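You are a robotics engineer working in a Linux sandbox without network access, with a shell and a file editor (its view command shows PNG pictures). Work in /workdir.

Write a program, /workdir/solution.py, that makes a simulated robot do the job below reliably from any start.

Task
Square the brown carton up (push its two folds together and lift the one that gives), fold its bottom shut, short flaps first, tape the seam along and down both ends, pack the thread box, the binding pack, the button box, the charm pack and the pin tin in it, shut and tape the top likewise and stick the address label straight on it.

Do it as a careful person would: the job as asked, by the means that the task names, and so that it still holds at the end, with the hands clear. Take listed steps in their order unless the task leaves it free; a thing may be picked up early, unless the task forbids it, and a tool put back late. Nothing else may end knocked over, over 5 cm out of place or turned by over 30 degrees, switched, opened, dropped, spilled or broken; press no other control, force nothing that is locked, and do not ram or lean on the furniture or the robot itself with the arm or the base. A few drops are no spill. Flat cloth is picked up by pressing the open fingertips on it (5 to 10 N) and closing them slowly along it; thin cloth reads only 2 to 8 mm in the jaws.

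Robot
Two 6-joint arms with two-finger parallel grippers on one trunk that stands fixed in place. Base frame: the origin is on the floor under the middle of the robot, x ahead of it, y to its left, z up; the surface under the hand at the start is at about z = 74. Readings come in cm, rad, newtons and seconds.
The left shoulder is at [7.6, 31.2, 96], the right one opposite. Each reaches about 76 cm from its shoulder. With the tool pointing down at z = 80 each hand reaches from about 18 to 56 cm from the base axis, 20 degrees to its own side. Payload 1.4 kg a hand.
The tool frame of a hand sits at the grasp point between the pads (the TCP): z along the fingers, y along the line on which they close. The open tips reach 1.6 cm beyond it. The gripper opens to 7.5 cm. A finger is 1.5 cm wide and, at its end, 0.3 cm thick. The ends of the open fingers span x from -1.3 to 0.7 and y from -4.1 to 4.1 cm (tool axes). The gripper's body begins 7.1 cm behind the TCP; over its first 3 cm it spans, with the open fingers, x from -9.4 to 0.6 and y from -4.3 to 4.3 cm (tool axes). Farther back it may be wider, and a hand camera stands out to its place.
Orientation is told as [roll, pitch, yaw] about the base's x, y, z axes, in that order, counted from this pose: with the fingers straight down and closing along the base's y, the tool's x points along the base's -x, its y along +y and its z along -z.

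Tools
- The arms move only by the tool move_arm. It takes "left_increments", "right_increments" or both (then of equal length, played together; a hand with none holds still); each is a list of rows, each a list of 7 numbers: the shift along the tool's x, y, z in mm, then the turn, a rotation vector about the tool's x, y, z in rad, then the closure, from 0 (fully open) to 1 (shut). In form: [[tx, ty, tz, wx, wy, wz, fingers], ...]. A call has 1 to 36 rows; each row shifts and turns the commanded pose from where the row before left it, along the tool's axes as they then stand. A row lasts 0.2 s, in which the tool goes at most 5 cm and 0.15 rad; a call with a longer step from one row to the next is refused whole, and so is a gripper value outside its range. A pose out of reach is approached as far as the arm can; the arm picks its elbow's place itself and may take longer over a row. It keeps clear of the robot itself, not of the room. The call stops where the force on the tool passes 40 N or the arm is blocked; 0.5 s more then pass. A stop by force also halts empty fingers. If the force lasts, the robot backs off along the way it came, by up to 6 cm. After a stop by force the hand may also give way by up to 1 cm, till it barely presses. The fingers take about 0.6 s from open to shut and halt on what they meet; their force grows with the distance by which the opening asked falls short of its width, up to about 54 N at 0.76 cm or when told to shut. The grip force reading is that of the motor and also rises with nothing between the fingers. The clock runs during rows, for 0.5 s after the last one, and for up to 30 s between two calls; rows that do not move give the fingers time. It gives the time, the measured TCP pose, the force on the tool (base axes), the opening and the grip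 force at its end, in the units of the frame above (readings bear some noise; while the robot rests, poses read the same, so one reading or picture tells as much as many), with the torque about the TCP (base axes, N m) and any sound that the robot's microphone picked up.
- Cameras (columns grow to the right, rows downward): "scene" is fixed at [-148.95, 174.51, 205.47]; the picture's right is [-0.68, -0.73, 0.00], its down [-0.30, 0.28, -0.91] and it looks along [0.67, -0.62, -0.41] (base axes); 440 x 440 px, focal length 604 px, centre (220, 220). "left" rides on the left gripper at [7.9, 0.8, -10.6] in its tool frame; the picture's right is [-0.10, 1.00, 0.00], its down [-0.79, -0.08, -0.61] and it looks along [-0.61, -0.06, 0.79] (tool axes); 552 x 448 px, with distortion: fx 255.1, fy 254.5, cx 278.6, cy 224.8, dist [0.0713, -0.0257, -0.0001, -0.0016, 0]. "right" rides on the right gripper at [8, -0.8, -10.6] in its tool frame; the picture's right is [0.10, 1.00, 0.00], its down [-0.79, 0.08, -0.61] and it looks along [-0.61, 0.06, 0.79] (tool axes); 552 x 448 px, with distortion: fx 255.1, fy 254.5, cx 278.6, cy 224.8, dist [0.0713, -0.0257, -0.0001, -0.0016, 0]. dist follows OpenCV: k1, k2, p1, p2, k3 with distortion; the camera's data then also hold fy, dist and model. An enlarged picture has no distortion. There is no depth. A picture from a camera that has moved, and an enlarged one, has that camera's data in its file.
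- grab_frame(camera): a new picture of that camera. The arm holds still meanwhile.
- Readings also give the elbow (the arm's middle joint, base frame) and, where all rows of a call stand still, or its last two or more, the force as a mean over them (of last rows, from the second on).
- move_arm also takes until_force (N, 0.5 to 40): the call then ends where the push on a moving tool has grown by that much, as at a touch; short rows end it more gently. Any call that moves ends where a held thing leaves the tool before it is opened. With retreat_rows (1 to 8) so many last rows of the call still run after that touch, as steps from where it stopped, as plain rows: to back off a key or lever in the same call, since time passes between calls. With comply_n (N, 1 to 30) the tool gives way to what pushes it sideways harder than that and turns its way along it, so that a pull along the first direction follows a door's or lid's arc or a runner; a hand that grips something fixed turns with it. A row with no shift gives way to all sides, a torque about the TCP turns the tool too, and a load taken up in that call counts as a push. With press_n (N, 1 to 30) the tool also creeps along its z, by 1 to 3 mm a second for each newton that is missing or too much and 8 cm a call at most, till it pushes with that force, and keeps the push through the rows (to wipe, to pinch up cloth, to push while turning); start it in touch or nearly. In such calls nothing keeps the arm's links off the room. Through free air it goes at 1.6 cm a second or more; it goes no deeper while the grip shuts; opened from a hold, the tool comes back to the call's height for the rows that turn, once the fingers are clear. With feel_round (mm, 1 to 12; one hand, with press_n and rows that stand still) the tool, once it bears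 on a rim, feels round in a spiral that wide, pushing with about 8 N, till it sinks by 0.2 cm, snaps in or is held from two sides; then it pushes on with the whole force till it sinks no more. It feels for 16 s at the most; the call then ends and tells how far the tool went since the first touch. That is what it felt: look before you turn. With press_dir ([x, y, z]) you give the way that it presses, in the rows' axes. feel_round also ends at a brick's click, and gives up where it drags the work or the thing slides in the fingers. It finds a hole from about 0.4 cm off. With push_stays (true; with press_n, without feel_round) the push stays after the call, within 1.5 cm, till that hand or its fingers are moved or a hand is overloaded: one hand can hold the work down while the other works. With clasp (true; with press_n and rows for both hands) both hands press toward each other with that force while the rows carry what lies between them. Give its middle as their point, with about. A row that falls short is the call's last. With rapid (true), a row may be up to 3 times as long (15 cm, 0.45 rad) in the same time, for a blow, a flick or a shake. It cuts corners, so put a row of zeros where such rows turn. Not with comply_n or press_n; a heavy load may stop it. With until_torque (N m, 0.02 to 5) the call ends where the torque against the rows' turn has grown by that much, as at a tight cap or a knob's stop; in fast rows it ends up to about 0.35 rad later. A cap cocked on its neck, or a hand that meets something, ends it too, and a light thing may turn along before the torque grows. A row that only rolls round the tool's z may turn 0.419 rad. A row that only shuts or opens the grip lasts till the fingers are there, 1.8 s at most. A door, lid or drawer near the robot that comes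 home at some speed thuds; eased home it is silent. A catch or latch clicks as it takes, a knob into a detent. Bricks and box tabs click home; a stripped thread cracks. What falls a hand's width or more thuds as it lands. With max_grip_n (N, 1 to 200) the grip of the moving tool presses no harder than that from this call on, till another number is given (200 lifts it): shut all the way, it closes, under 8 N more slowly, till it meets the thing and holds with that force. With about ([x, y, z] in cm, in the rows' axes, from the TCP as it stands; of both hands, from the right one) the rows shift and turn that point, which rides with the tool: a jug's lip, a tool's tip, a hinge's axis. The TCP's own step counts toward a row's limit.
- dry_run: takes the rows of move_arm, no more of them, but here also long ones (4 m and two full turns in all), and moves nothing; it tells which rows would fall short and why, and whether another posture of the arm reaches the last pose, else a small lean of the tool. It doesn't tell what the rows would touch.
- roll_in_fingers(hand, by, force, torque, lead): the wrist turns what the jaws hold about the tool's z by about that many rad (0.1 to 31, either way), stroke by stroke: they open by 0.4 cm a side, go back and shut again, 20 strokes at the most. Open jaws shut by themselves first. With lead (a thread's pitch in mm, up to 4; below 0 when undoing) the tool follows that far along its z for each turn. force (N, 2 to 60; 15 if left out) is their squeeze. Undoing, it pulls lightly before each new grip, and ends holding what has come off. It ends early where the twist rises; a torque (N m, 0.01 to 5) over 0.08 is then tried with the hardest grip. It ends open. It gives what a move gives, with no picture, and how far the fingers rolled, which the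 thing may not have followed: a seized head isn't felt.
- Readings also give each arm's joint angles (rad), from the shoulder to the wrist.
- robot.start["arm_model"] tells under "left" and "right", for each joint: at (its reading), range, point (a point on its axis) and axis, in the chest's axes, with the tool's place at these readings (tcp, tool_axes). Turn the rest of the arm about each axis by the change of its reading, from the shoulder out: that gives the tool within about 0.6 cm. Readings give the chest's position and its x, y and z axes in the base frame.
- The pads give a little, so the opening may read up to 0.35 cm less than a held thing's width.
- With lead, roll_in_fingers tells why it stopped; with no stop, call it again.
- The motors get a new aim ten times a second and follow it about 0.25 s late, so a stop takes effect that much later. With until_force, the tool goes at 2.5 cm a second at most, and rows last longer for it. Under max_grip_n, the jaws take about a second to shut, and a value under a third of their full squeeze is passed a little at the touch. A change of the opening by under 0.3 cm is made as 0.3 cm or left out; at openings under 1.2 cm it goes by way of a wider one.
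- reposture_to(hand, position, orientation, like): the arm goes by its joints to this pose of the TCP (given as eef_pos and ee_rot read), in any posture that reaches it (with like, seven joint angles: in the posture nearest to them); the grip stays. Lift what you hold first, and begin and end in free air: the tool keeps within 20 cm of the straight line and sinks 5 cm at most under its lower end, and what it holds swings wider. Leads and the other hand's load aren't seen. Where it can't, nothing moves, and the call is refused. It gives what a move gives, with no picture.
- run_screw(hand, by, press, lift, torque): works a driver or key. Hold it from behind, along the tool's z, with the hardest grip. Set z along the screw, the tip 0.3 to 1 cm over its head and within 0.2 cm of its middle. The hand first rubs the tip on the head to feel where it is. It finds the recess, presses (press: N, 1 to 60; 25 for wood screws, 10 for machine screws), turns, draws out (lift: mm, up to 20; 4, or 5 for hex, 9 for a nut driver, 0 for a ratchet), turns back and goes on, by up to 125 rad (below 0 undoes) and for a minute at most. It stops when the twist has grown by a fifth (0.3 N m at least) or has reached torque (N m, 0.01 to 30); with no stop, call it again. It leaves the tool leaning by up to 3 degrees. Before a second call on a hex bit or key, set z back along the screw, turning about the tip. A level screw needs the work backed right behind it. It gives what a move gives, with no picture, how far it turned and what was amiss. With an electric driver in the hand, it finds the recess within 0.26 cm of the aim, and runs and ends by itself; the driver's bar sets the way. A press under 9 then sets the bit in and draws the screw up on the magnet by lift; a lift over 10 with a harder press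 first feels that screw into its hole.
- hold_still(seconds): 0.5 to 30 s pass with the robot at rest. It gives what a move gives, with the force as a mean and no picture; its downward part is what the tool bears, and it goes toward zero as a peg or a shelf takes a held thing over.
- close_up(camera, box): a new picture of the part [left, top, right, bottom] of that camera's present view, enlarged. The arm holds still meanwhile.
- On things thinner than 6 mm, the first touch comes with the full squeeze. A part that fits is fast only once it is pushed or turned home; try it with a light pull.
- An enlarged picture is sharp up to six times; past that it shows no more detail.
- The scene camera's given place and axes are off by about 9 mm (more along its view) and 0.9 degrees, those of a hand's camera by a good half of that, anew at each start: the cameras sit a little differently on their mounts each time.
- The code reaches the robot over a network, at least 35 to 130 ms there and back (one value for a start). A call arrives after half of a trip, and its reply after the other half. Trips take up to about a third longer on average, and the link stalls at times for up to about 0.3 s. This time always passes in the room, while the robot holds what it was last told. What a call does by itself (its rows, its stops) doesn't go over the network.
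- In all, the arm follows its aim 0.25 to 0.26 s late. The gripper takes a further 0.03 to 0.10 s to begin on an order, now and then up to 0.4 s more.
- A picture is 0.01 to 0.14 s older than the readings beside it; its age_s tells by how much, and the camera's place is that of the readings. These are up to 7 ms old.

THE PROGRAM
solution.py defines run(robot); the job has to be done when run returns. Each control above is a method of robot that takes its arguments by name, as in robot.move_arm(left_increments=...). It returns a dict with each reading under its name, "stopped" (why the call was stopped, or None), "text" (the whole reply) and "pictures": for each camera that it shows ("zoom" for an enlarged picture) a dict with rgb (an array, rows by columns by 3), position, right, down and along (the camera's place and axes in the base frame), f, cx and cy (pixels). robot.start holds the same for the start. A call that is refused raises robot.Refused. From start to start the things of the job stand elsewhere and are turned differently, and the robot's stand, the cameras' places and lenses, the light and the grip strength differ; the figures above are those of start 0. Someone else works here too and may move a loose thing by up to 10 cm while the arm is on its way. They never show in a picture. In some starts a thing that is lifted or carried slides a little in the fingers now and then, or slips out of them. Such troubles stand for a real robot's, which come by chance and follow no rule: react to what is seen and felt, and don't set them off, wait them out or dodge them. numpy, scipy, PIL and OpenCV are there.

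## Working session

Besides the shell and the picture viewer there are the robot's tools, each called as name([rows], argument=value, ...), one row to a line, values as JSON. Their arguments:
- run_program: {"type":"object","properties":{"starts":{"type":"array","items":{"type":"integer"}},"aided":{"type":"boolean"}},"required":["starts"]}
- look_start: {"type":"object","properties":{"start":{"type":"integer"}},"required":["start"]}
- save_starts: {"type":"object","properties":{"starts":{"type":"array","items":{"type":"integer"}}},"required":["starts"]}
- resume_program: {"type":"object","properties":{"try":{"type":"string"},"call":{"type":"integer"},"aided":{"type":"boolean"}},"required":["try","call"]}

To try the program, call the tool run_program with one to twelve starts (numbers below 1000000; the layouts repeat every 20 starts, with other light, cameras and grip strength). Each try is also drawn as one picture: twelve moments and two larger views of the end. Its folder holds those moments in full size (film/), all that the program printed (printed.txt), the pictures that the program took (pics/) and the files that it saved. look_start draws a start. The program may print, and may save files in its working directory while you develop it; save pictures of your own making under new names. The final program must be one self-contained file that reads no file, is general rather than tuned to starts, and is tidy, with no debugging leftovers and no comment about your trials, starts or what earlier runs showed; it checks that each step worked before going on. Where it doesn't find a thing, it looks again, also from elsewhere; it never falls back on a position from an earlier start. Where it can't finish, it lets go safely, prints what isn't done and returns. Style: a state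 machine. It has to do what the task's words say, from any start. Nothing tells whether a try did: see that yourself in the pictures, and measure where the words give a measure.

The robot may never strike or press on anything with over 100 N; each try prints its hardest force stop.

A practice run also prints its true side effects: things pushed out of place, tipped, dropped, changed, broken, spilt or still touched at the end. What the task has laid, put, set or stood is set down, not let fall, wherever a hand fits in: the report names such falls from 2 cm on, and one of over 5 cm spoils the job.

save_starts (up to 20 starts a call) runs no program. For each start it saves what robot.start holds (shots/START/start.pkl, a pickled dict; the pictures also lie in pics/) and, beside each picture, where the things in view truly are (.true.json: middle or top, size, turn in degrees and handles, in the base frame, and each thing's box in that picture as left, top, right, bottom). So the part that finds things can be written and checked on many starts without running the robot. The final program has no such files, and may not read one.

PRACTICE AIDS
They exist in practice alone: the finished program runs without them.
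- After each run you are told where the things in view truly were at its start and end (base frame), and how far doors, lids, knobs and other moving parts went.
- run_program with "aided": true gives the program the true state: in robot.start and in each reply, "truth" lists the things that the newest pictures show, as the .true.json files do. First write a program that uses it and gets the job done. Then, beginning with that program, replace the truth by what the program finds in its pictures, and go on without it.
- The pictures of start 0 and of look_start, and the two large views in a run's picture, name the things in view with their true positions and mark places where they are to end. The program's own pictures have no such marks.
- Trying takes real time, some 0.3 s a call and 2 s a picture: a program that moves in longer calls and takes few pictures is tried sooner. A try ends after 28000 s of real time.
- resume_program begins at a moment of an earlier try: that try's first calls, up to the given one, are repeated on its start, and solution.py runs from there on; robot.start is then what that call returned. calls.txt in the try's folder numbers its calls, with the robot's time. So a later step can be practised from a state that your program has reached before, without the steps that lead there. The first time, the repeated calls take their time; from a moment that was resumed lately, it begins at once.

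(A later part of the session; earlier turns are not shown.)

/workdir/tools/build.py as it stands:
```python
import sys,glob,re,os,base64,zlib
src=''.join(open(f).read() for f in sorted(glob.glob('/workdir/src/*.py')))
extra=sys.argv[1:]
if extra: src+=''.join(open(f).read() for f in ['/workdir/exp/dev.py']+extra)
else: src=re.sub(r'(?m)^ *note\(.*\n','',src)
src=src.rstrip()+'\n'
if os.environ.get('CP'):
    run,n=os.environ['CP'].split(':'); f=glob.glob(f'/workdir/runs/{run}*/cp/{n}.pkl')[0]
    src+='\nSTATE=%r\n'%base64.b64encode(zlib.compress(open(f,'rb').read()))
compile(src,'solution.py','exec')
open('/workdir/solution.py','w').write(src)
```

```bash
cd /workdir && ls -la src exp tools && wc -l src/*.py && cat tools/b.sh && cat tools/dry.py
```

```text
exp:
total 296
drwxr-xr-x  3 agent agent  4096 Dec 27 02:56 .
drwxr-xr-x 10 agent agent  4096 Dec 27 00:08 ..
-rw-r--r--  1 agent agent 21597 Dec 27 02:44 common.py
-rw-r--r--  1 agent agent  1824 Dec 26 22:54 core0.py
-rw-r--r--  1 agent agent  7357 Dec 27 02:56 dev.py
-rw-r--r--  1 agent agent  1061 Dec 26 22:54 e1.py
-rw-r--r--  1 agent agent   939 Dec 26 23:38 e10.py
-rw-r--r--  1 agent agent  1295 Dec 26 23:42 e11.py
-rw-r--r--  1 agent agent   301 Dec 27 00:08 e12.py
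-rw-r--r--  1 agent agent   927 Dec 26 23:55 e13.py
-rw-r--r--  1 agent agent  1155 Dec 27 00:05 e14.py
-rw-r--r--  1 agent agent  1062 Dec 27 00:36 e15.py
-rw-r--r--  1 agent agent   391 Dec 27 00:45 e16.py
-rw-r--r--  1 agent agent   721 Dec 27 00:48 e17.py
-rw-r--r--  1 agent agent  1496 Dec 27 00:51 e18.py
-rw-r--r--  1 agent agent   879 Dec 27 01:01 e19.py
-rw-r--r--  1 agent agent  1422 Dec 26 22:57 e2.py
-rw-r--r--  1 agent agent    97 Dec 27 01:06 e20.py
-rw-r--r--  1 agent agent  1121 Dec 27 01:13 e21.py
-rw-r--r--  1 agent agent  1562 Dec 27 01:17 e22.py
-rw-r--r--  1 agent agent   456 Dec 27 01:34 e23.py
-rw-r--r--  1 agent agent   433 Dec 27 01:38 e24.py
-rw-r--r--  1 agent agent   987 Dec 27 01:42 e25.py
-rw-r--r--  1 agent agent   617 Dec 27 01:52 e26.py
-rw-r--r--  1 agent agent   176 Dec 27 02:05 e27.py
-rw-r--r--  1 agent agent   349 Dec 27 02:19 e28.py
-rw-r--r--  1 agent agent  1973 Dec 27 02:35 e29.py
-rw-r--r--  1 agent agent  1431 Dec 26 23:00 e3.py
-rw-r--r--  1 agent agent   485 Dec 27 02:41 e30.py
-rw-r--r--  1 agent agent   583 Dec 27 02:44 e31.py
-rw-r--r--  1 agent agent  1573 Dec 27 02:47 e32.py
-rw-r--r--  1 agent agent   756 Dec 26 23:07 e4.py
-rw-r--r--  1 agent agent  1269 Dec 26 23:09 e5.py
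-rw-r--r--  1 agent agent  1762 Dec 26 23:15 e6.py
-rw-r--r--  1 agent agent  1562 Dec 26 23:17 e7.py
-rw-r--r--  1 agent agent  1963 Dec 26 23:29 e8.py
-rw-r--r--  1 agent agent   911 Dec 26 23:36 e9.py
-rw-r--r--  1 agent agent  1953 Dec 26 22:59 fitcal.py
-rw-r--r--  1 agent agent  2492 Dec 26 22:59 fitcal2.py
-rw-r--r--  1 agent agent  3264 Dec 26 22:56 grid0.py
-rw-r--r--  1 agent agent  1822 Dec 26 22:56 kin0.py
drwxr-xr-x  2 agent agent  4096 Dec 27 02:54 old
-rw-r--r--  1 agent agent  1569 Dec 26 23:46 s1.py
-rw-r--r--  1 agent agent  1009 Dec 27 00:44 s10.py
-rw-r--r--  1 agent agent   481 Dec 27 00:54 s11.py
-rw-r--r--  1 agent agent  1423 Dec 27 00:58 s12.py
-rw-r--r--  1 agent agent  1441 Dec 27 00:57 s13.py
-rw-r--r--  1 agent agent  1795 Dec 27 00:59 s14.py
-rw-r--r--  1 agent agent  1029 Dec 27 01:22 s15.py
-rw-r--r--  1 agent agent  1064 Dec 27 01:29 s16.py
-rw-r--r--  1 agent agent  1816 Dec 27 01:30 s17.py
-rw-r--r--  1 agent agent   938 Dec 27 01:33 s18.py
-rw-r--r--  1 agent agent  2209 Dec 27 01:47 s19.py
-rw-r--r--  1 agent agent   739 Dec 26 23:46 s2.py
-rw-r--r--  1 agent agent  2080 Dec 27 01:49 s20.py
-rw-r--r--  1 agent agent  1090 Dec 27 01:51 s21.py
-rw-r--r--  1 agent agent  1804 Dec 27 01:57 s22.py
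-rw-r--r--  1 agent agent  1571 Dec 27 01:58 s23.py
-rw-r--r--  1 agent agent  1779 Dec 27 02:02 s24.py
-rw-r--r--  1 agent agent  1252 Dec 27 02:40 s25.py
-rw-r--r--  1 agent agent   732 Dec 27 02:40 s26.py
-rw-r--r--  1 agent agent  1233 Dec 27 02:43 s27.py
-rw-r--r--  1 agent agent   933 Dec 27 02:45 s28.py
-rw-r--r--  1 agent agent   643 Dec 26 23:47 s3.py
-rw-r--r--  1 agent agent  1303 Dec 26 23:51 s4.py
-rw-r--r--  1 agent agent   827 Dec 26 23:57 s5.py
-rw-r--r--  1 agent agent  1200 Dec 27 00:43 s9.py
-rw-r--r--  1 agent agent  3216 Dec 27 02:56 truth.py

src:
total 104
drwxr-xr-x  2 agent agent  4096 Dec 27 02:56 .
drwxr-xr-x 10 agent agent  4096 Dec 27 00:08 ..
-rw-r--r--  1 agent agent  3295 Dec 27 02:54 10_base.py
-rw-r--r--  1 agent agent  7919 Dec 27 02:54 20_arm.py
-rw-r--r--  1 agent agent  3073 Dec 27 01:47 25_space.py
-rw-r--r--  1 agent agent 10481 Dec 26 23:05 30_view.py
-rw-r--r--  1 agent agent  9966 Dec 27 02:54 40_rig.py
-rw-r--r--  1 agent agent  2996 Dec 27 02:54 50_carton.py
-rw-r--r--  1 agent agent   713 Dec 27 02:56 55_sight.py
-rw-r--r--  1 agent agent 13055 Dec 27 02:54 60_fold.py
-rw-r--r--  1 agent agent  7134 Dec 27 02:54 62_gun.py
-rw-r--r--  1 agent agent  4690 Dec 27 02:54 64_pack.py
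-rw-r--r--  1 agent agent  3095 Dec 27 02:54 66_label.py
-rw-r--r--  1 agent agent  8386 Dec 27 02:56 90_job.py

tools:
total 48
drwxr-xr-x  2 agent agent 4096 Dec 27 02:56 .
drwxr-xr-x 10 agent agent 4096 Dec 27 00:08 ..
-rwxr-xr-x  1 agent agent  273 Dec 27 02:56 b.sh
-rw-r--r--  1 agent agent  545 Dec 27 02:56 build.py
-rw-r--r--  1 agent agent 3650 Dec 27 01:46 clear.py
-rw-r--r--  1 agent agent 4108 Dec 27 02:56 dry.py
-rwxr-xr-x  1 agent agent  328 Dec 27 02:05 last.sh
-rw-r--r--  1 agent agent  416 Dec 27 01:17 leg.py
-rw-r--r--  1 agent agent 2022 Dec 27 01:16 lib.py
-rw-r--r--  1 agent agent  987 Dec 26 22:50 mont.py
-rw-r--r--  1 agent agent  762 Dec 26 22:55 ortho.py
  112 src/10_base.py
  151 src/20_arm.py
   65 src/25_space.py
  209 src/30_view.py
  195 src/40_rig.py
   55 src/50_carton.py
   15 src/55_sight.py
  259 src/60_fold.py
  145 src/62_gun.py
   98 src/64_pack.py
   69 src/66_label.py
  212 src/90_job.py
 1585 total
#!/bin/bash
cd /workdir && python3 tools/build.py "$@" && python3 tools/dry.py > /tmp/dry.txt 2>&1; grep WARN /tmp/dry.txt | cut -c1-200 | tail -${N:-12}; grep -v WARN /tmp/dry.txt | grep -vE '^ +[~^]+$' | grep -E -A1 'in run|^Trouble|Error|dry ok' | cut -c1-220 | tail -5
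"""kinematics-only run of solution.py"""
import glob,json,pickle,sys,os,numpy as np
os.makedirs('/tmp/dry',exist_ok=True); os.chdir('/tmp/dry')
if os.path.exists('log.txt'): os.remove('log.txt')
G={'DRY':True}; exec(compile(open('/workdir/solution.py').read(),'solution.py','exec'),G); G['DRY']=True
from scipy.spatial.transform import Rotation
class Fake:
    class Refused(Exception): pass
    def __init__(s):
        n=os.environ.get('S','16'); s.start=pickle.load(open(f'/workdir/shots/{n}/start.pkl','rb')); s.start['truth']=[t for k in('16',n) for f in glob.glob(f'/workdir/shots/{k}/pics/*.true.json') for t in json.load(open(f))['things']]; s.arms={n:G['Arm'](n,s.start) for n in('left','right')}
        s.cmd={n:a.read for n,a in s.arms.items()}; s.op={n:7.5 for n in s.arms}; s.t=0; s.worst={}
    def reply(s):
        r={'text':'','stopped':None,'time_s':round(s.t,1),'pictures':{}}
        for n,a in s.arms.items():
            q,m=a.solve(s.cmd[n]); r[n+'_joint angles']=np.insert(q,2,0); r[n+'_eef_pos']=s.cmd[n][:3,3]
            r[n+'_ee_rot']=Rotation.from_matrix(s.cmd[n][:3,:3]@G['DOWN']).as_euler('xyz'); r[n+'_opening']=s.op[n]; r[n+'_wrist_force']=[0,0,0]; r[n+'_grasp_force']=0; r[n+'_torque']=[0,0,0]
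        return r
    def move_arm(s,**k):
        for n in s.arms:
            for row in k.get(n+'_increments',[]):
                s.cmd[n]=s.cmd[n]@G['pose'](np.array(row[:3])/10,G['turn'](row[3:6])); s.op[n]=7.5*(1-row[6])
        s.t+=0.5+0.2*max(len(k.get(n+'_increments',[])) for n in s.arms); return s.reply()
    def hold_still(s,seconds): s.t+=seconds; return s.reply()
rows0=G['Rig'].rows; SEEN={}
def rows(self,arm,ways,counts):
    r=rows0(self,arm,ways,counts); SEEN[arm.name]=r[1]; return r
G['Rig'].rows=rows; move0=G['Rig'].move
def move(self,paths,*a,**k):
    SEEN.clear(); before={x.name:(None,x.goal,None,x.closure) for x in self.arms}; r=move0(self,paths,*a,**k); n=max(len(v) for v in SEEN.values()); w={}
    room={**{k:v for k,v in self.things.items() if k!='carton' and k not in sys._getframe(1).f_code.co_name.replace('label','feeder') and 'good' not in sys._getframe(1).f_code.co_name},'plate':G['FURNITURE'][1:3],'board':G['FURNITURE'][3:]}
    for i in range(n):
        S={}
        for x in self.arms:
            st=SEEN[x.name][i] if x.name in SEEN else before[x.name]; E=x.eased(st[1],x.point); S[x.name]=G['body'](x,E,7.5*(1-st[3])); m=(6-np.degrees(G['gap'](E,st[1])[1]))/10
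            if x.name in SEEN:
                w[x.name+' eased6']=min(w.get(x.name+' eased6',9),m*10)
                if S[x.name] is not None:
                    for key,b in room.items(): w[x.name+' '+key]=min(w.get(x.name+' '+key,9),G['distance_to_blocks'](S[x.name],b))
                    if 'carton' in self.things and sys._getframe(1).f_code.co_name=='travel':
                        T=S[x.name]; T=T[np.linalg.norm(T[:,:3]-st[1][:3,3],axis=1)>5.5]; w[x.name+' carton']=min(w.get(x.name+' carton',9),G['distance_to_blocks'](T,self.things['carton'])+.4)
        if all(v is not None for v in S.values()): w['arms']=min(w.get('arms',9),G['distance_between'](S['left'],S['right'])-.5)
    bad={k:round(float(v),1) for k,v in w.items() if v<0.6}
    if bad:
        import traceback; print('WARN',[(f.name,f.lineno) for f in traceback.extract_stack()[:-1] if f.filename=='solution.py'][-2:],bad)
    return r
G['Rig'].move=move
now0=G['Arm'].now; G['Arm'].now=lambda a: a.goal if hasattr(a,'goal') else now0(a)
G['Calibration'].solve=lambda s,v:[7,7]; G['Calibration'].refresh=lambda s,v:None
grip0=G['Rig'].grip
def grip(self,o,**k):
    r=grip0(self,o,**k); import inspect; fr=inspect.stack()[1]
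    if fr.function=='take_gun': self.right.opening=2.2
    if fr.function=='take_good': self.left.opening=fr.frame.f_locals['good'].size[1]
    return r
G['Rig'].grip=grip
f=Fake()
if 'true_carton' in G: G['DEV']['place']=G['true_carton']({t['name']:t for fn in glob.glob('/workdir/shots/%s/pics/*.true.json'%os.environ.get('S','16')) for t in json.load(open(fn))['things']},G['Carton'](G['FLAT_PLACE'],True,88))[0].place
G['run'](f); print('dry ok, t=%.0f'%f.t)
```

```bash
cd /workdir && cat src/10_base.py src/20_arm.py src/25_space.py src/30_view.py
```

```text
"""Squares up a flat carton, tapes its bottom, packs it, tapes its top and labels it.

Lengths are in cm, forces in N, angles in degrees where a name says so and else in rad.
Poses are 4 x 4 matrices in the base frame.
"""
from collections import Counter
from dataclasses import dataclass
from functools import lru_cache
from itertools import product

import cv2
import numpy as np
from scipy import ndimage
from scipy.optimize import least_squares
from scipy.spatial.distance import cdist
from scipy.spatial.transform import Rotation

TABLE = 74.0                       # height of the mat
SQUARE = 2.54                      # side of a square of the mat's grid
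X, Y, Z = np.eye(3)
DOWN = np.diag([-1.0, 1.0, -1.0])  # tool axes with the fingers straight down
JAW = 7.5                          # widest opening
TIP = 1.6                          # how far the fingertips reach beyond the TCP
FINGERTIP = np.array([-0.3, 0.0, TIP])


class Trouble(Exception):
    """A step did not come out as it should."""


# ---------------------------------------------------------------- geometry

def unit(v):
    v = np.asarray(v, float)
    return v / np.linalg.norm(v, axis=-1, keepdims=True)


def turn(vector):
    """Rotation matrix of a rotation vector."""
    return cv2.Rodrigues(np.asarray(vector, float))[0]


def turn_vector(matrix):
    return Rotation.from_matrix(matrix).as_rotvec()


def about(axis, degrees):
    return turn(np.asarray(axis, float) * np.radians(degrees))


def pose(position=(0, 0, 0), axes=np.eye(3)):
    matrix = np.eye(4)
    matrix[:3, :3] = axes
    matrix[:3, 3] = position
    return matrix


def inverse(matrix):
    return pose(-matrix[:3, :3].T @ matrix[:3, 3], matrix[:3, :3].T)


def apply(matrix, points):
    return np.asarray(points, float) @ matrix[:3, :3].T + matrix[:3, 3]


def shifted(matrix, offset):
    return pose(matrix[:3, 3] + offset, matrix[:3, :3])


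def mix(a, b, share):
    return np.asarray(a, float) * (1 - share) + np.asarray(b, float) * share


def between(a, b, share, point=(0, 0, 0)):
    """The pose that lies a share of the way from a to b, if one of its points goes straight."""
    rotation = a[:3, :3] @ turn(share * turn_vector(a[:3, :3].T @ b[:3, :3]))
    return tool_at(mix(apply(a, point), apply(b, point), share), rotation, point)


def gap(a, b):
    """Distance and angle between two poses."""
    return (np.linalg.norm(a[:3, 3] - b[:3, 3]),
            np.linalg.norm(turn_vector(a[:3, :3].T @ b[:3, :3])))


def flat_pose(x, y, z, yaw):
    return pose((x, y, z), about(Z, yaw))


def heading(matrix):
    """Direction of a pose's x axis in degrees."""
    return np.degrees(np.arctan2(matrix[1, 0], matrix[0, 0]))


def wrap(value, period=360.0):
    return (value + period / 2) % period - period / 2


def hand_axes(yaw=0.0, pitch=0.0, roll=0.0):
    """Fingers down, leant to the left by roll and forward by pitch, then turned by yaw."""
    return about(Z, yaw) @ about(Y, -pitch) @ about(X, roll) @ DOWN


def tool_at(point, axes, tool_point=(0, 0, 0)):
    """The tool pose that brings a point of the tool to a point of the room."""
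    return pose(np.asarray(point, float) - axes @ np.asarray(tool_point, float), axes)


def nearest_rotation(matrix):
    u, _, vt = np.linalg.svd(matrix)
    return u @ vt


# ---------------------------------------------------------------- one arm

JOINTS = [0, 1, 3, 4, 5, 6]                                 # the readings that are real joints
STIFFNESS = np.array([80.0, 80.0, 80.0, 10.0, 10.0, 10.0])  # of the motors, N m / rad
FLEX = np.radians([0.0, 0.05, 0.1, 0.35, 0.5, 0.0])         # bending that no reading shows, per N m
GRIP_FLEX = np.radians([0.0, 0.0, 0.0, 0.0, 0.0, 1.5])      # and that of the fingers under a load
LINK_MASS = np.array([0.3, 1.3, 0.9, 0.4, 0.4, 0.65])
UPPER_ARM, FOREARM, FOREARM_KINK, WRIST = 26.4, 25.22, 0.2402, 7.39
LEAST_BEND = 0.25                                           # keeps the elbow short of straight
WRIST_TO_TCP = np.array([4.4, 0.0, 16.66])


class Arm:
    """Kinematics of one arm, with the errors of its joint readings and of its camera's mount."""

    def __init__(self, name, start):
        model = start["arm_model"][name]
        chest = np.array(start["chest position"], float)
        self.name = name
        self.side = 1 if name == "left" else -1
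        self.home_angles = np.array(model["at"])[JOINTS]
        self.limits = np.array(model["range"])[JOINTS]
        self.limits[2, 0] = FOREARM_KINK + LEAST_BEND
        self.points = np.array(model["point"])[JOINTS] + chest
        self.axes = unit(np.array(model["axis"])[JOINTS])
        self.home = pose(np.array(model["tcp"]) + chest, nearest_rotation(np.array(model["tool_axes"]).T))
        self.base = np.array([*self.points[0, :2], self.points[1, 2]])
        self.offsets = np.zeros(6)
        self.mount = np.zeros(6)
        self.hold(None)
        self.push, self.point = np.zeros(3), FINGERTIP
        self.take(start)
        self.command = self.read
        self.goal = self.now()
        self.closure = float(np.clip(1 - self.opening / JAW, 0, 1))

    def hold(self, name, cargo=np.zeros((0, 4)), load=None):
        """Notes what the hand carries: spheres that cover it, and its weight and centre, in the tool's frame."""
        self.holding, self.cargo, self.load = name, cargo, load
        self.flex = FLEX + (GRIP_FLEX if load else 0)

    def take(self, reply):
        name = self.name
        self.angles = np.array(reply[name + "_joint angles"])[JOINTS]
        axes = Rotation.from_euler("xyz", reply[name + "_ee_rot"]).as_matrix() @ DOWN
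        self.read = pose(reply[name + "_eef_pos"], axes)
        self.opening = reply[name + "_opening"]
        self.force = np.array(reply.get(name + "_mean force", reply[name + "_wrist_force"]))

    def chain(self, angles):
        """Tool pose, and a point and the direction of each joint's axis."""
        moved = np.eye(4)
        points, axes = [], []
        for point, axis, change in zip(self.points, self.axes, angles - self.home_angles):
            points.append(apply(moved, point))
            axes.append(moved[:3, :3] @ axis)
            rotation = turn(axis * change)
            moved = moved @ pose(point - rotation @ point, rotation)
        return moved @ self.home, np.array(points), np.array(axes)

    def solve(self, tool):
        """Joint angles for a tool pose, and their least distance from a limit (below 0: out of reach)."""
        wrist = apply(tool, -WRIST_TO_TCP) - self.base
        azimuth = np.arctan2(wrist[1], wrist[0])
        axes = turn(-azimuth * Z) @ tool[:3, :3]
        lean = np.arcsin(np.clip(axes[1, 2], -1, 1))
        dip = wrap(np.arctan2(axes[0, 2], axes[2, 2]) - 2.4, 2 * np.pi) + 2.4
        out = np.hypot(wrist[0], wrist[1]) - 2.0 - WRIST * np.sin(dip)
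        up = wrist[2] - WRIST * np.cos(dip)
        cosine = (out ** 2 + up ** 2 - UPPER_ARM ** 2 - FOREARM ** 2) / (2 * UPPER_ARM * FOREARM)
        bend = np.arccos(np.clip(cosine, -1, np.cos(LEAST_BEND)))
        shoulder = np.arctan2(out, up) - np.arctan2(FOREARM * np.sin(bend), UPPER_ARM + FOREARM * np.cos(bend))
        elbow = bend + FOREARM_KINK
        rest = (turn((dip - np.pi) * Y) @ turn(lean * X) @ DOWN).T @ axes
        angles = np.array([-self.side * azimuth, shoulder, elbow, dip - shoulder - elbow,
                           np.pi / 2 + self.side * lean, -self.side * np.arctan2(rest[1, 0], rest[0, 0])])
        angles[2] -= max(cosine - np.cos(LEAST_BEND), 0) / np.sin(LEAST_BEND)
        read = angles - self.offsets
        return angles, min(np.min(read - self.limits[:, 0]), np.min(self.limits[:, 1] - read))

    def within(self, angles, margin):
        """The nearest true joint angles whose readings keep a margin from their limits."""
        return np.clip(angles - self.offsets, *(self.limits + (margin, -margin)).T) + self.offsets

    @staticmethod
    def torques(points, axes, at, force):
        return np.einsum("ij,ij->i", axes, np.cross(at - points, force)) / 100

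    def load_torques(self, tool, points, axes):
        if self.load is None:
            return np.zeros(6)
        weight, centre = self.load
        return self.torques(points, axes, apply(tool, centre), -weight * Z)

    def sag(self, tool, points, axes):
        """How far each joint bends under the arm's own weight and its load."""
        centres = [points[0], points[1:3].mean(0), points[2:4].mean(0), points[4], points[5],
                   apply(tool, (-4, 0, -8))]
        total = self.load_torques(tool, points, axes)
        for link, (mass, centre) in enumerate(zip(LINK_MASS, centres)):
            total[:link + 1] += self.torques(points, axes, centre, -9.81 * mass * Z)[:link + 1]
        return self.flex * total

    def changed(self, tool, angles, change):
        """The tool pose after a small change of the joint angles."""
        return self.chain(angles + change)[0] @ inverse(self.chain(angles)[0]) @ tool

    def now(self):
        """Where the tool truly is."""
        tool, points, axes = self.chain(self.angles)
        pushing = self.torques(points, axes, apply(tool, self.point), self.push)
        bent = self.sag(tool, points, axes) - self.flex * pushing / 2
        return self.changed(self.read, self.angles, self.offsets + bent)

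    def effort(self, shift):
        """The further push that would shift the working point so."""
        tool, points, axes = self.chain(self.angles)
        levers = np.cross(axes, apply(tool, self.point) - points)
        give = levers.T @ (levers * (1 / STIFFNESS + self.flex)[:, None]) / 100
        return np.linalg.solve(give, shift)

    def miss(self):
        return apply(self.goal, self.point) - apply(self.now(), self.point)

    def eased(self, tool, point, margin=0.06):
        """A pose turned about one of its points as little as keeps the joints a margin from their limits."""
        at = apply(tool, point)
        for _ in range(8):
            angles = self.solve(tool)[0]
            excess = self.within(angles, margin) - angles
            bound = np.abs(excess) > 2e-3
            if not bound.any():
                break
            tried = [self.solve(tool_at(at, turn(0.005 * axis) @ tool[:3, :3], point))[0] for axis in (X, Y, Z)]
            step = np.linalg.lstsq((tried - angles).T[bound] / 0.005, excess[bound], rcond=0.02)[0]
            tool = tool_at(at, turn(step / max(1, np.linalg.norm(step) / 0.1)) @ tool[:3, :3], point)
        return tool

    def aim(self, tool, force, point):
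        """The command under which the tool rests at a pose while one of its points pushes with a force."""
        tool = self.eased(tool, point)
        angles, room = self.solve(tool)
        if room < 0:
            raise Trouble("the %s hand cannot reach %s" % (self.name, tool[:3, 3].round(1)))
        reached, points, axes = self.chain(angles)
        pushing = self.torques(points, axes, apply(reached, point), force)
        change = (pushing - self.load_torques(reached, points, axes)) / STIFFNESS
        change += self.flex * pushing - self.sag(reached, points, axes)
        return self.changed(tool, angles, self.within(angles + change, 0.015) - self.offsets - angles)



# ---------------------------------------------------------------- room to move

def beads(start, end, radius, count):
    """A row of spheres (x, y, z, radius)."""
    return np.c_[np.linspace(start, end, count), np.full(count, radius)]


def carried(matrix, spheres):
    return np.c_[apply(matrix, spheres[:, :3]), spheres[:, 3]]


def block(frame, size, centre=(0, 0, 0)):
    """A box: its pose and half its size."""
    return frame @ pose(centre), np.asarray(size, float) / 2


@lru_cache(maxsize=None)
def hand_spheres(side, opening):
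    rows = [beads((-4.4, 0, -12), (-4.4, 0, -17), 3.1, 3), beads((-1, 0, -13), (6, 0.6 * side, -11), 0.6, 3),
            [(8.9, 0.8 * side, -11.6, 2.1)]]
    rows += [beads((-7.8, y, -8.0), (-1.0, y, -8.0), 1.6, 3) for y in (-2.7, 0, 2.7)]
    rows += [beads((x, y, -6.8), (x, y, -8.6), 0.4, 2) for x in (-9, 0.2) for y in (-3.9, 3.9)]
    for up, front, thickness in ((0.3, -1.2, 0.3), (1.6, -2, 0.55), (3.4, -3.5, 1), (5.2, -5.4, 1.6), (7, -9.4, 2.5)):
        for sign in (-1, 1):
            y = sign * (opening / 2 + thickness - 0.3)
            rows.append(beads((0.3, y, TIP - up), (front + 0.3, y, TIP - up), 0.3, 2 + int(-front / 2.5)))
    return np.vstack(rows)


def body(arm, tool, opening):
    """Spheres that cover an arm and what it carries, or None where it cannot take the pose."""
    angles, room = arm.solve(tool)
    if room < 0.02:
        return None
    outward = turn(-arm.side * angles[0] * Z) @ X
    upper, fore, ahead = (outward * np.sin(dip) + Z * np.cos(dip) for dip in np.cumsum(angles[1:4]))
    across = np.cross(Z, outward)
    back = np.cross(ahead, across)
    elbow = arm.base + 2 * outward + UPPER_ARM * upper
    knuckle = apply(tool, -WRIST_TO_TCP)
    wrist = knuckle - WRIST * ahead
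    hand = np.vstack([hand_spheres(arm.side, round(opening, 1)), arm.cargo])
    return np.vstack([carried(tool, hand), beads(knuckle + 4 * back, knuckle + 6.5 * back, 3.2, 2),
                      beads(wrist, wrist + 4 * back + 3 * ahead, 3.4, 2), beads(wrist - 23 * fore, wrist, 3.8, 7),
                      beads(elbow - 1.5 * across, elbow + 1.5 * across, 4.4, 2),
                      beads(elbow, (elbow + arm.base) / 2, 4.0, 4)])


def distance_to_blocks(spheres, blocks):
    frames, halves = np.array([b[0] for b in blocks]), np.array([b[1] for b in blocks])
    beyond = np.abs((spheres[None, :, :3] - frames[:, None, :3, 3]) @ frames[:, :3, :3]) - halves[:, None]
    outside = np.linalg.norm(np.maximum(beyond, 0), axis=2) + np.minimum(beyond.max(2), 0)
    return (outside - spheres[:, 3]).min()


def distance_between(a, b):
    return (cdist(a[:, :3], b[:, :3]) - a[:, 3:] - b[:, 3]).min()


FURNITURE = [block(np.eye(4), (80, 200, 20), (63, 0, TABLE - 10)),              # table
             block(np.eye(4), (34, 80, 20), (0, 0, 76)),                        # stand that bears the arms
             block(np.eye(4), (10, 10, 80), (0, 0, 130)),                       # mast
             block(pose((66, 0, TABLE), about(Y, 20)), (20, 44, 34), (10, 0, 17))]  # instruction board

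# ---------------------------------------------------------------- pictures

class View:
    """A picture with the camera that took it."""

    def __init__(self, picture):
        self.rgb = np.ascontiguousarray(picture["rgb"])
        axes = nearest_rotation(np.array([picture["right"], picture["down"], picture["along"]], float).T)
        self.told = pose(picture["position"], axes)
        self.camera = self.told
        self.focal = np.array([picture["f"], picture.get("fy", picture["f"])], float)
        self.centre = np.array([picture["cx"], picture["cy"]], float) - 0.5
        self.distortion = np.array(picture.get("dist", np.zeros(5)), float)
        self.size = np.array(self.rgb.shape[1::-1])

    @property
    def eye(self):
        return self.camera[:3, 3]

    def own_rays(self, pixels):
        """Directions of pixels in the camera's axes."""
        points = ((np.asarray(pixels, float) - self.centre) / self.focal).reshape(-1, 1, 2)
        plain = cv2.undistortPointsIter(points, np.eye(3), self.distortion, None, None, (3, 20, 1e-6))[:, 0]
        return np.c_[plain, np.ones(len(plain))]

    def on_level(self, pixels, height):
        """Where pixels meet a level plane."""
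        rays = self.own_rays(pixels) @ self.camera[:3, :3].T
        return self.eye + rays * ((height - self.eye[2]) / np.minimum(rays[:, 2:], -1e-3))

    def project(self, points):
        local = (np.asarray(points, float) - self.eye) @ self.camera[:3, :3]
        depth = np.maximum(local[..., 2], 1e-3)
        x, y = local[..., 0] / depth, local[..., 1] / depth
        k1, k2, p1, p2, _ = self.distortion
        r2 = np.minimum(x * x + y * y, 2.5)
        radial = 1 + k1 * r2 + k2 * r2 * r2
        bent = np.stack([x * radial + 2 * p1 * x * y + p2 * (r2 + 2 * x * x),
                         y * radial + p1 * (r2 + 2 * y * y) + 2 * p2 * x * y], -1)
        return np.clip(bent * self.focal + self.centre, -1e4, 1e4)

    def mat(self):
        """Mask of the green mat."""
        r, g, b = cv2.split(cv2.GaussianBlur(self.rgb.astype(np.float32), (0, 0), 1.5) + 4)
        green = ((g > 1.12 * r) & (b > 0.62 * g) & (b < 1.1 * g) & (g > 25)).astype(np.uint8)
        return cv2.morphologyEx(green, cv2.MORPH_CLOSE, np.ones((5, 5), np.uint8))

    def grid_ridges(self):
        """Rays to points on the mat's lines, and the normals of the planes through those lines."""
        grey = np.log(self.rgb[..., 0].astype(float) + self.rgb[..., 1] + 10)
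        gx, gy, xx, xy, yy = (ndimage.gaussian_filter(grey, 1.3, order=order)
                              for order in ((0, 1), (1, 0), (0, 2), (1, 1), (2, 0)))
        root = np.hypot((xx - yy) / 2, xy)
        across, lengthwise = root - (xx + yy) / 2, root + (xx + yy) / 2
        angle = 0.5 * np.arctan2(2 * xy, xx - yy)
        step = (gy * np.cos(angle) - gx * np.sin(angle)) / np.maximum(across, 1e-9)
        inside = cv2.erode(self.mat(), np.ones((7, 7), np.uint8), borderValue=0) > 0
        keep = inside & (across > 0.007) & (np.abs(step) < 0.55) & (np.abs(lengthwise) < 0.35 * across)
        if keep.sum() < 300:
            return None
        rows, columns = np.nonzero(keep)
        along = np.c_[np.cos(angle[keep]), np.sin(angle[keep])]
        pixels = np.c_[columns, rows] + step[keep, None] * along[:, ::-1] * (-1, 1)
        rays = self.own_rays(pixels)
        return rays, unit(np.cross(rays, self.own_rays(pixels + along)))


def fit_grid(ridges, guess, focal, yaw=None, span=2.5):
    """The camera's axes and place in the frame of the mat's grid (x and y up to whole squares)."""
    rays, normals = ridges
    steep = unit(rays @ guess[:3, :3].T)[:, 2] < -0.35
    rays, normals = rays[steep], normals[steep]
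    if len(rays) < 300:
        return None
    if yaw is None:
        seen = normals @ guess[:3, :3].T
        yaw = np.angle(np.exp(4j * np.arctan2(seen[:, 0], -seen[:, 1])).sum()) / 4
    axes = turn(-yaw * Z) @ guess[:3, :3]
    for scale in (0.15, 0.1, 0.06, 0.05, 0.04, 0.04):
        seen = normals @ axes.T
        family = (np.abs(seen[:, 1]) >= np.abs(seen[:, 0])).astype(int)
        lines = np.eye(3)[1 - family]
        error = (seen * lines).sum(1)
        slope = np.cross(seen, lines)
        weighted = slope / (1 + (error[:, None] / scale) ** 2) ** 2
        axes = turn(-np.linalg.solve(weighted.T @ slope + 0.5 * np.eye(3), weighted.T @ error)) @ axes
    rays, family = rays[np.abs(error) < 0.12], family[np.abs(error) < 0.12]
    across = np.eye(3)[family]
    seen = rays @ axes.T
    reach = (seen * across).sum(1) / -seen[:, 2]
    heights = guess[2, 3] - TABLE + np.arange(-span, span, 0.05)
    waves = np.exp(2j * np.pi / SQUARE * np.outer(heights, reach)) / (1 + unit(seen)[:, 2] ** -4)
    waves = waves @ across[:, :2]
    best = np.abs(waves).sum(1).argmax()
    place = np.r_[-np.angle(waves[best]) / (2 * np.pi) * SQUARE, heights[best]]
    for scale in (3, 2, 1.5, 1, 1, 0.7, 0.5, 0.5, 0.5):
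        seen = rays @ axes.T
        reach = (seen * across).sum(1) / -seen[:, 2]
        gradient = place[2] * (across + np.outer(reach, Z)) / -seen[:, 2:]
        pixel = np.linalg.norm((gradient @ axes)[:, :2], axis=1) / focal + 1e-9
        error = wrap(place[family] + place[2] * reach, SQUARE) / pixel
        slope = np.c_[across[:, :2], reach, np.cross(seen, gradient)] / pixel[:, None]
        clear = SQUARE / pixel > 7
        weighted = slope * (clear / (1 + (error / scale) ** 2) ** 2)[:, None]
        normal = weighted.T @ slope + 1e-3 * np.eye(6)
        step = -np.linalg.solve(normal, weighted.T @ error)
        place, axes = place + step[:3], turn(step[3:]) @ axes
    good = clear & (np.abs(error) < 0.7)
    spread = np.sqrt(np.diag(np.linalg.inv(normal)))
    if min(np.bincount(family[good], minlength=2)) < 120 or good.sum() < 0.68 * clear.sum():
        return None
    if spread[:3].max() > 0.05:
        return None
    return pose(place, axes), yaw


class Calibration:
    """Finds the arms' joint and camera errors, and the mat's pose, from sightings of the grid."""

    JOINT_SPREAD = np.radians([0.5, 0.7, 0.7, 2.0, 2.5, 3.5])
    MOUNT_SPREAD = np.array([0.008, 0.008, 0.008, 0.35, 0.35, 0.5])

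    def __init__(self, arms):
        self.arms = arms
        self.sightings = []
        self.mat = None                # yaw and the two phases of the grid
        self.settled = False

    def camera(self, arm, view, offsets, mount):
        tool = arm.chain(view.angles + offsets + view.sag)[0] @ view.unread
        mounted = view.mounted
        return tool @ pose(mounted[:3, 3] + mount[3:], turn(mount[:3]) @ mounted[:3, :3])

    def place(self, arm, view):
        """Gives a hand's picture its best camera pose."""
        chain = arm.chain(arm.angles)
        view.arm, view.angles, view.sag, view.opening = arm, arm.angles, arm.sag(*chain), arm.opening
        view.unread = inverse(chain[0]) @ arm.read
        view.mounted = inverse(arm.read) @ view.told
        view.grid = None
        guess = self.camera(arm, view, arm.offsets, arm.mount)
        ridges = view.grid_ridges()
        tilts = [(0, 0)] if self.settled else [(0, 0), (3, 0), (-3, 0), (0, 3), (0, -3)]
        for tilt in tilts if ridges else []:
            tilted = pose(guess[:3, 3], turn(np.radians([*tilt, 0])) @ guess[:3, :3])
            yaw = self.mat[0] if self.mat is not None else None
            found = fit_grid(ridges, tilted, view.focal[0], yaw, 0.6 if self.settled else 2.5)
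            if found:
                view.grid = found[0]
                if self.mat is None:
                    self.mat = np.array([found[1], 0.0, 0.0])
                break
        self.refresh(view)

    def miss(self, grid, camera, mat):
        """Turn and shift by which a sighting of the grid differs from a camera pose."""
        frame = turn(mat[0] * Z)
        shift = grid[:3, 3] - (camera[:3, 3] - (40, 0, TABLE)) @ frame
        shift[:2] = wrap(shift[:2] - mat[1:], SQUARE)
        return turn_vector(frame @ grid[:3, :3] @ camera[:3, :3].T), frame @ shift

    def refresh(self, view):
        view.camera = self.camera(view.arm, view, view.arm.offsets, view.arm.mount)
        view.exact = False
        if self.settled and view.grid is not None:
            rotation, shift = self.miss(view.grid, view.camera, self.mat)
            if np.linalg.norm(rotation) < 0.035 and np.linalg.norm(shift) < 0.8:
                view.camera = pose(view.eye + shift, turn(rotation) @ view.camera[:3, :3])
                view.exact = True

    def misses(self, values):
        rows = []
        for view in self.sightings:
            own = values[3:15] if view.arm is self.arms[0] else values[15:]
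            camera = self.camera(view.arm, view, own[:6], own[6:])
            rows.append(np.concatenate(self.miss(view.grid, camera, values[:3])))
        return np.array(rows)

    def solve(self, views):
        """Fits all errors to the views; returns how many of them agree for each arm."""
        self.sightings += [view for view in views if view.grid is not None]
        if not self.sightings:
            return [0, 0]
        spread = np.tile(np.r_[self.JOINT_SPREAD, self.MOUNT_SPREAD], 2)
        noise = np.array([0.004, 0.004, 0.0025, 0.08, 0.08, 0.09])

        def fit(values, used):
            def residuals(v):
                return np.r_[(self.misses(v) / noise * used).ravel(), v[3:] / spread]
            scale = np.r_[0.01, 0.3, 0.3, spread]
            return least_squares(residuals, values, loss="soft_l1", f_scale=2.5, x_scale=scale,
                                 ftol=1e-4, max_nfev=15).x

        values = np.r_[self.mat, np.concatenate([np.r_[arm.offsets, arm.mount] for arm in self.arms])]
        if not self.settled:
            values[0] -= np.median(self.misses(values)[:, 2])
            values = fit(values, np.array([1, 1, 1, 0, 0, 1]))
            shifts = self.misses(values)[:, 3:] @ turn(values[0] * Z)
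            values[1:3] += np.angle(np.exp(2j * np.pi / SQUARE * shifts[:, :2]).sum(0)) * SQUARE / (2 * np.pi)
        values = fit(values, np.ones(6))
        self.mat = values[:3]
        for arm, own in zip(self.arms, values[3:].reshape(2, 12)):
            arm.offsets, arm.mount = own[:6], own[6:]
        agree = np.abs(self.misses(values) / noise).max(1) < 4
        counts = [sum(ok for ok, view in zip(agree, self.sightings) if view.arm is arm) for arm in self.arms]
        self.settled = self.settled or (min(counts) >= 5 and agree.mean() > 0.7)
        return counts
```

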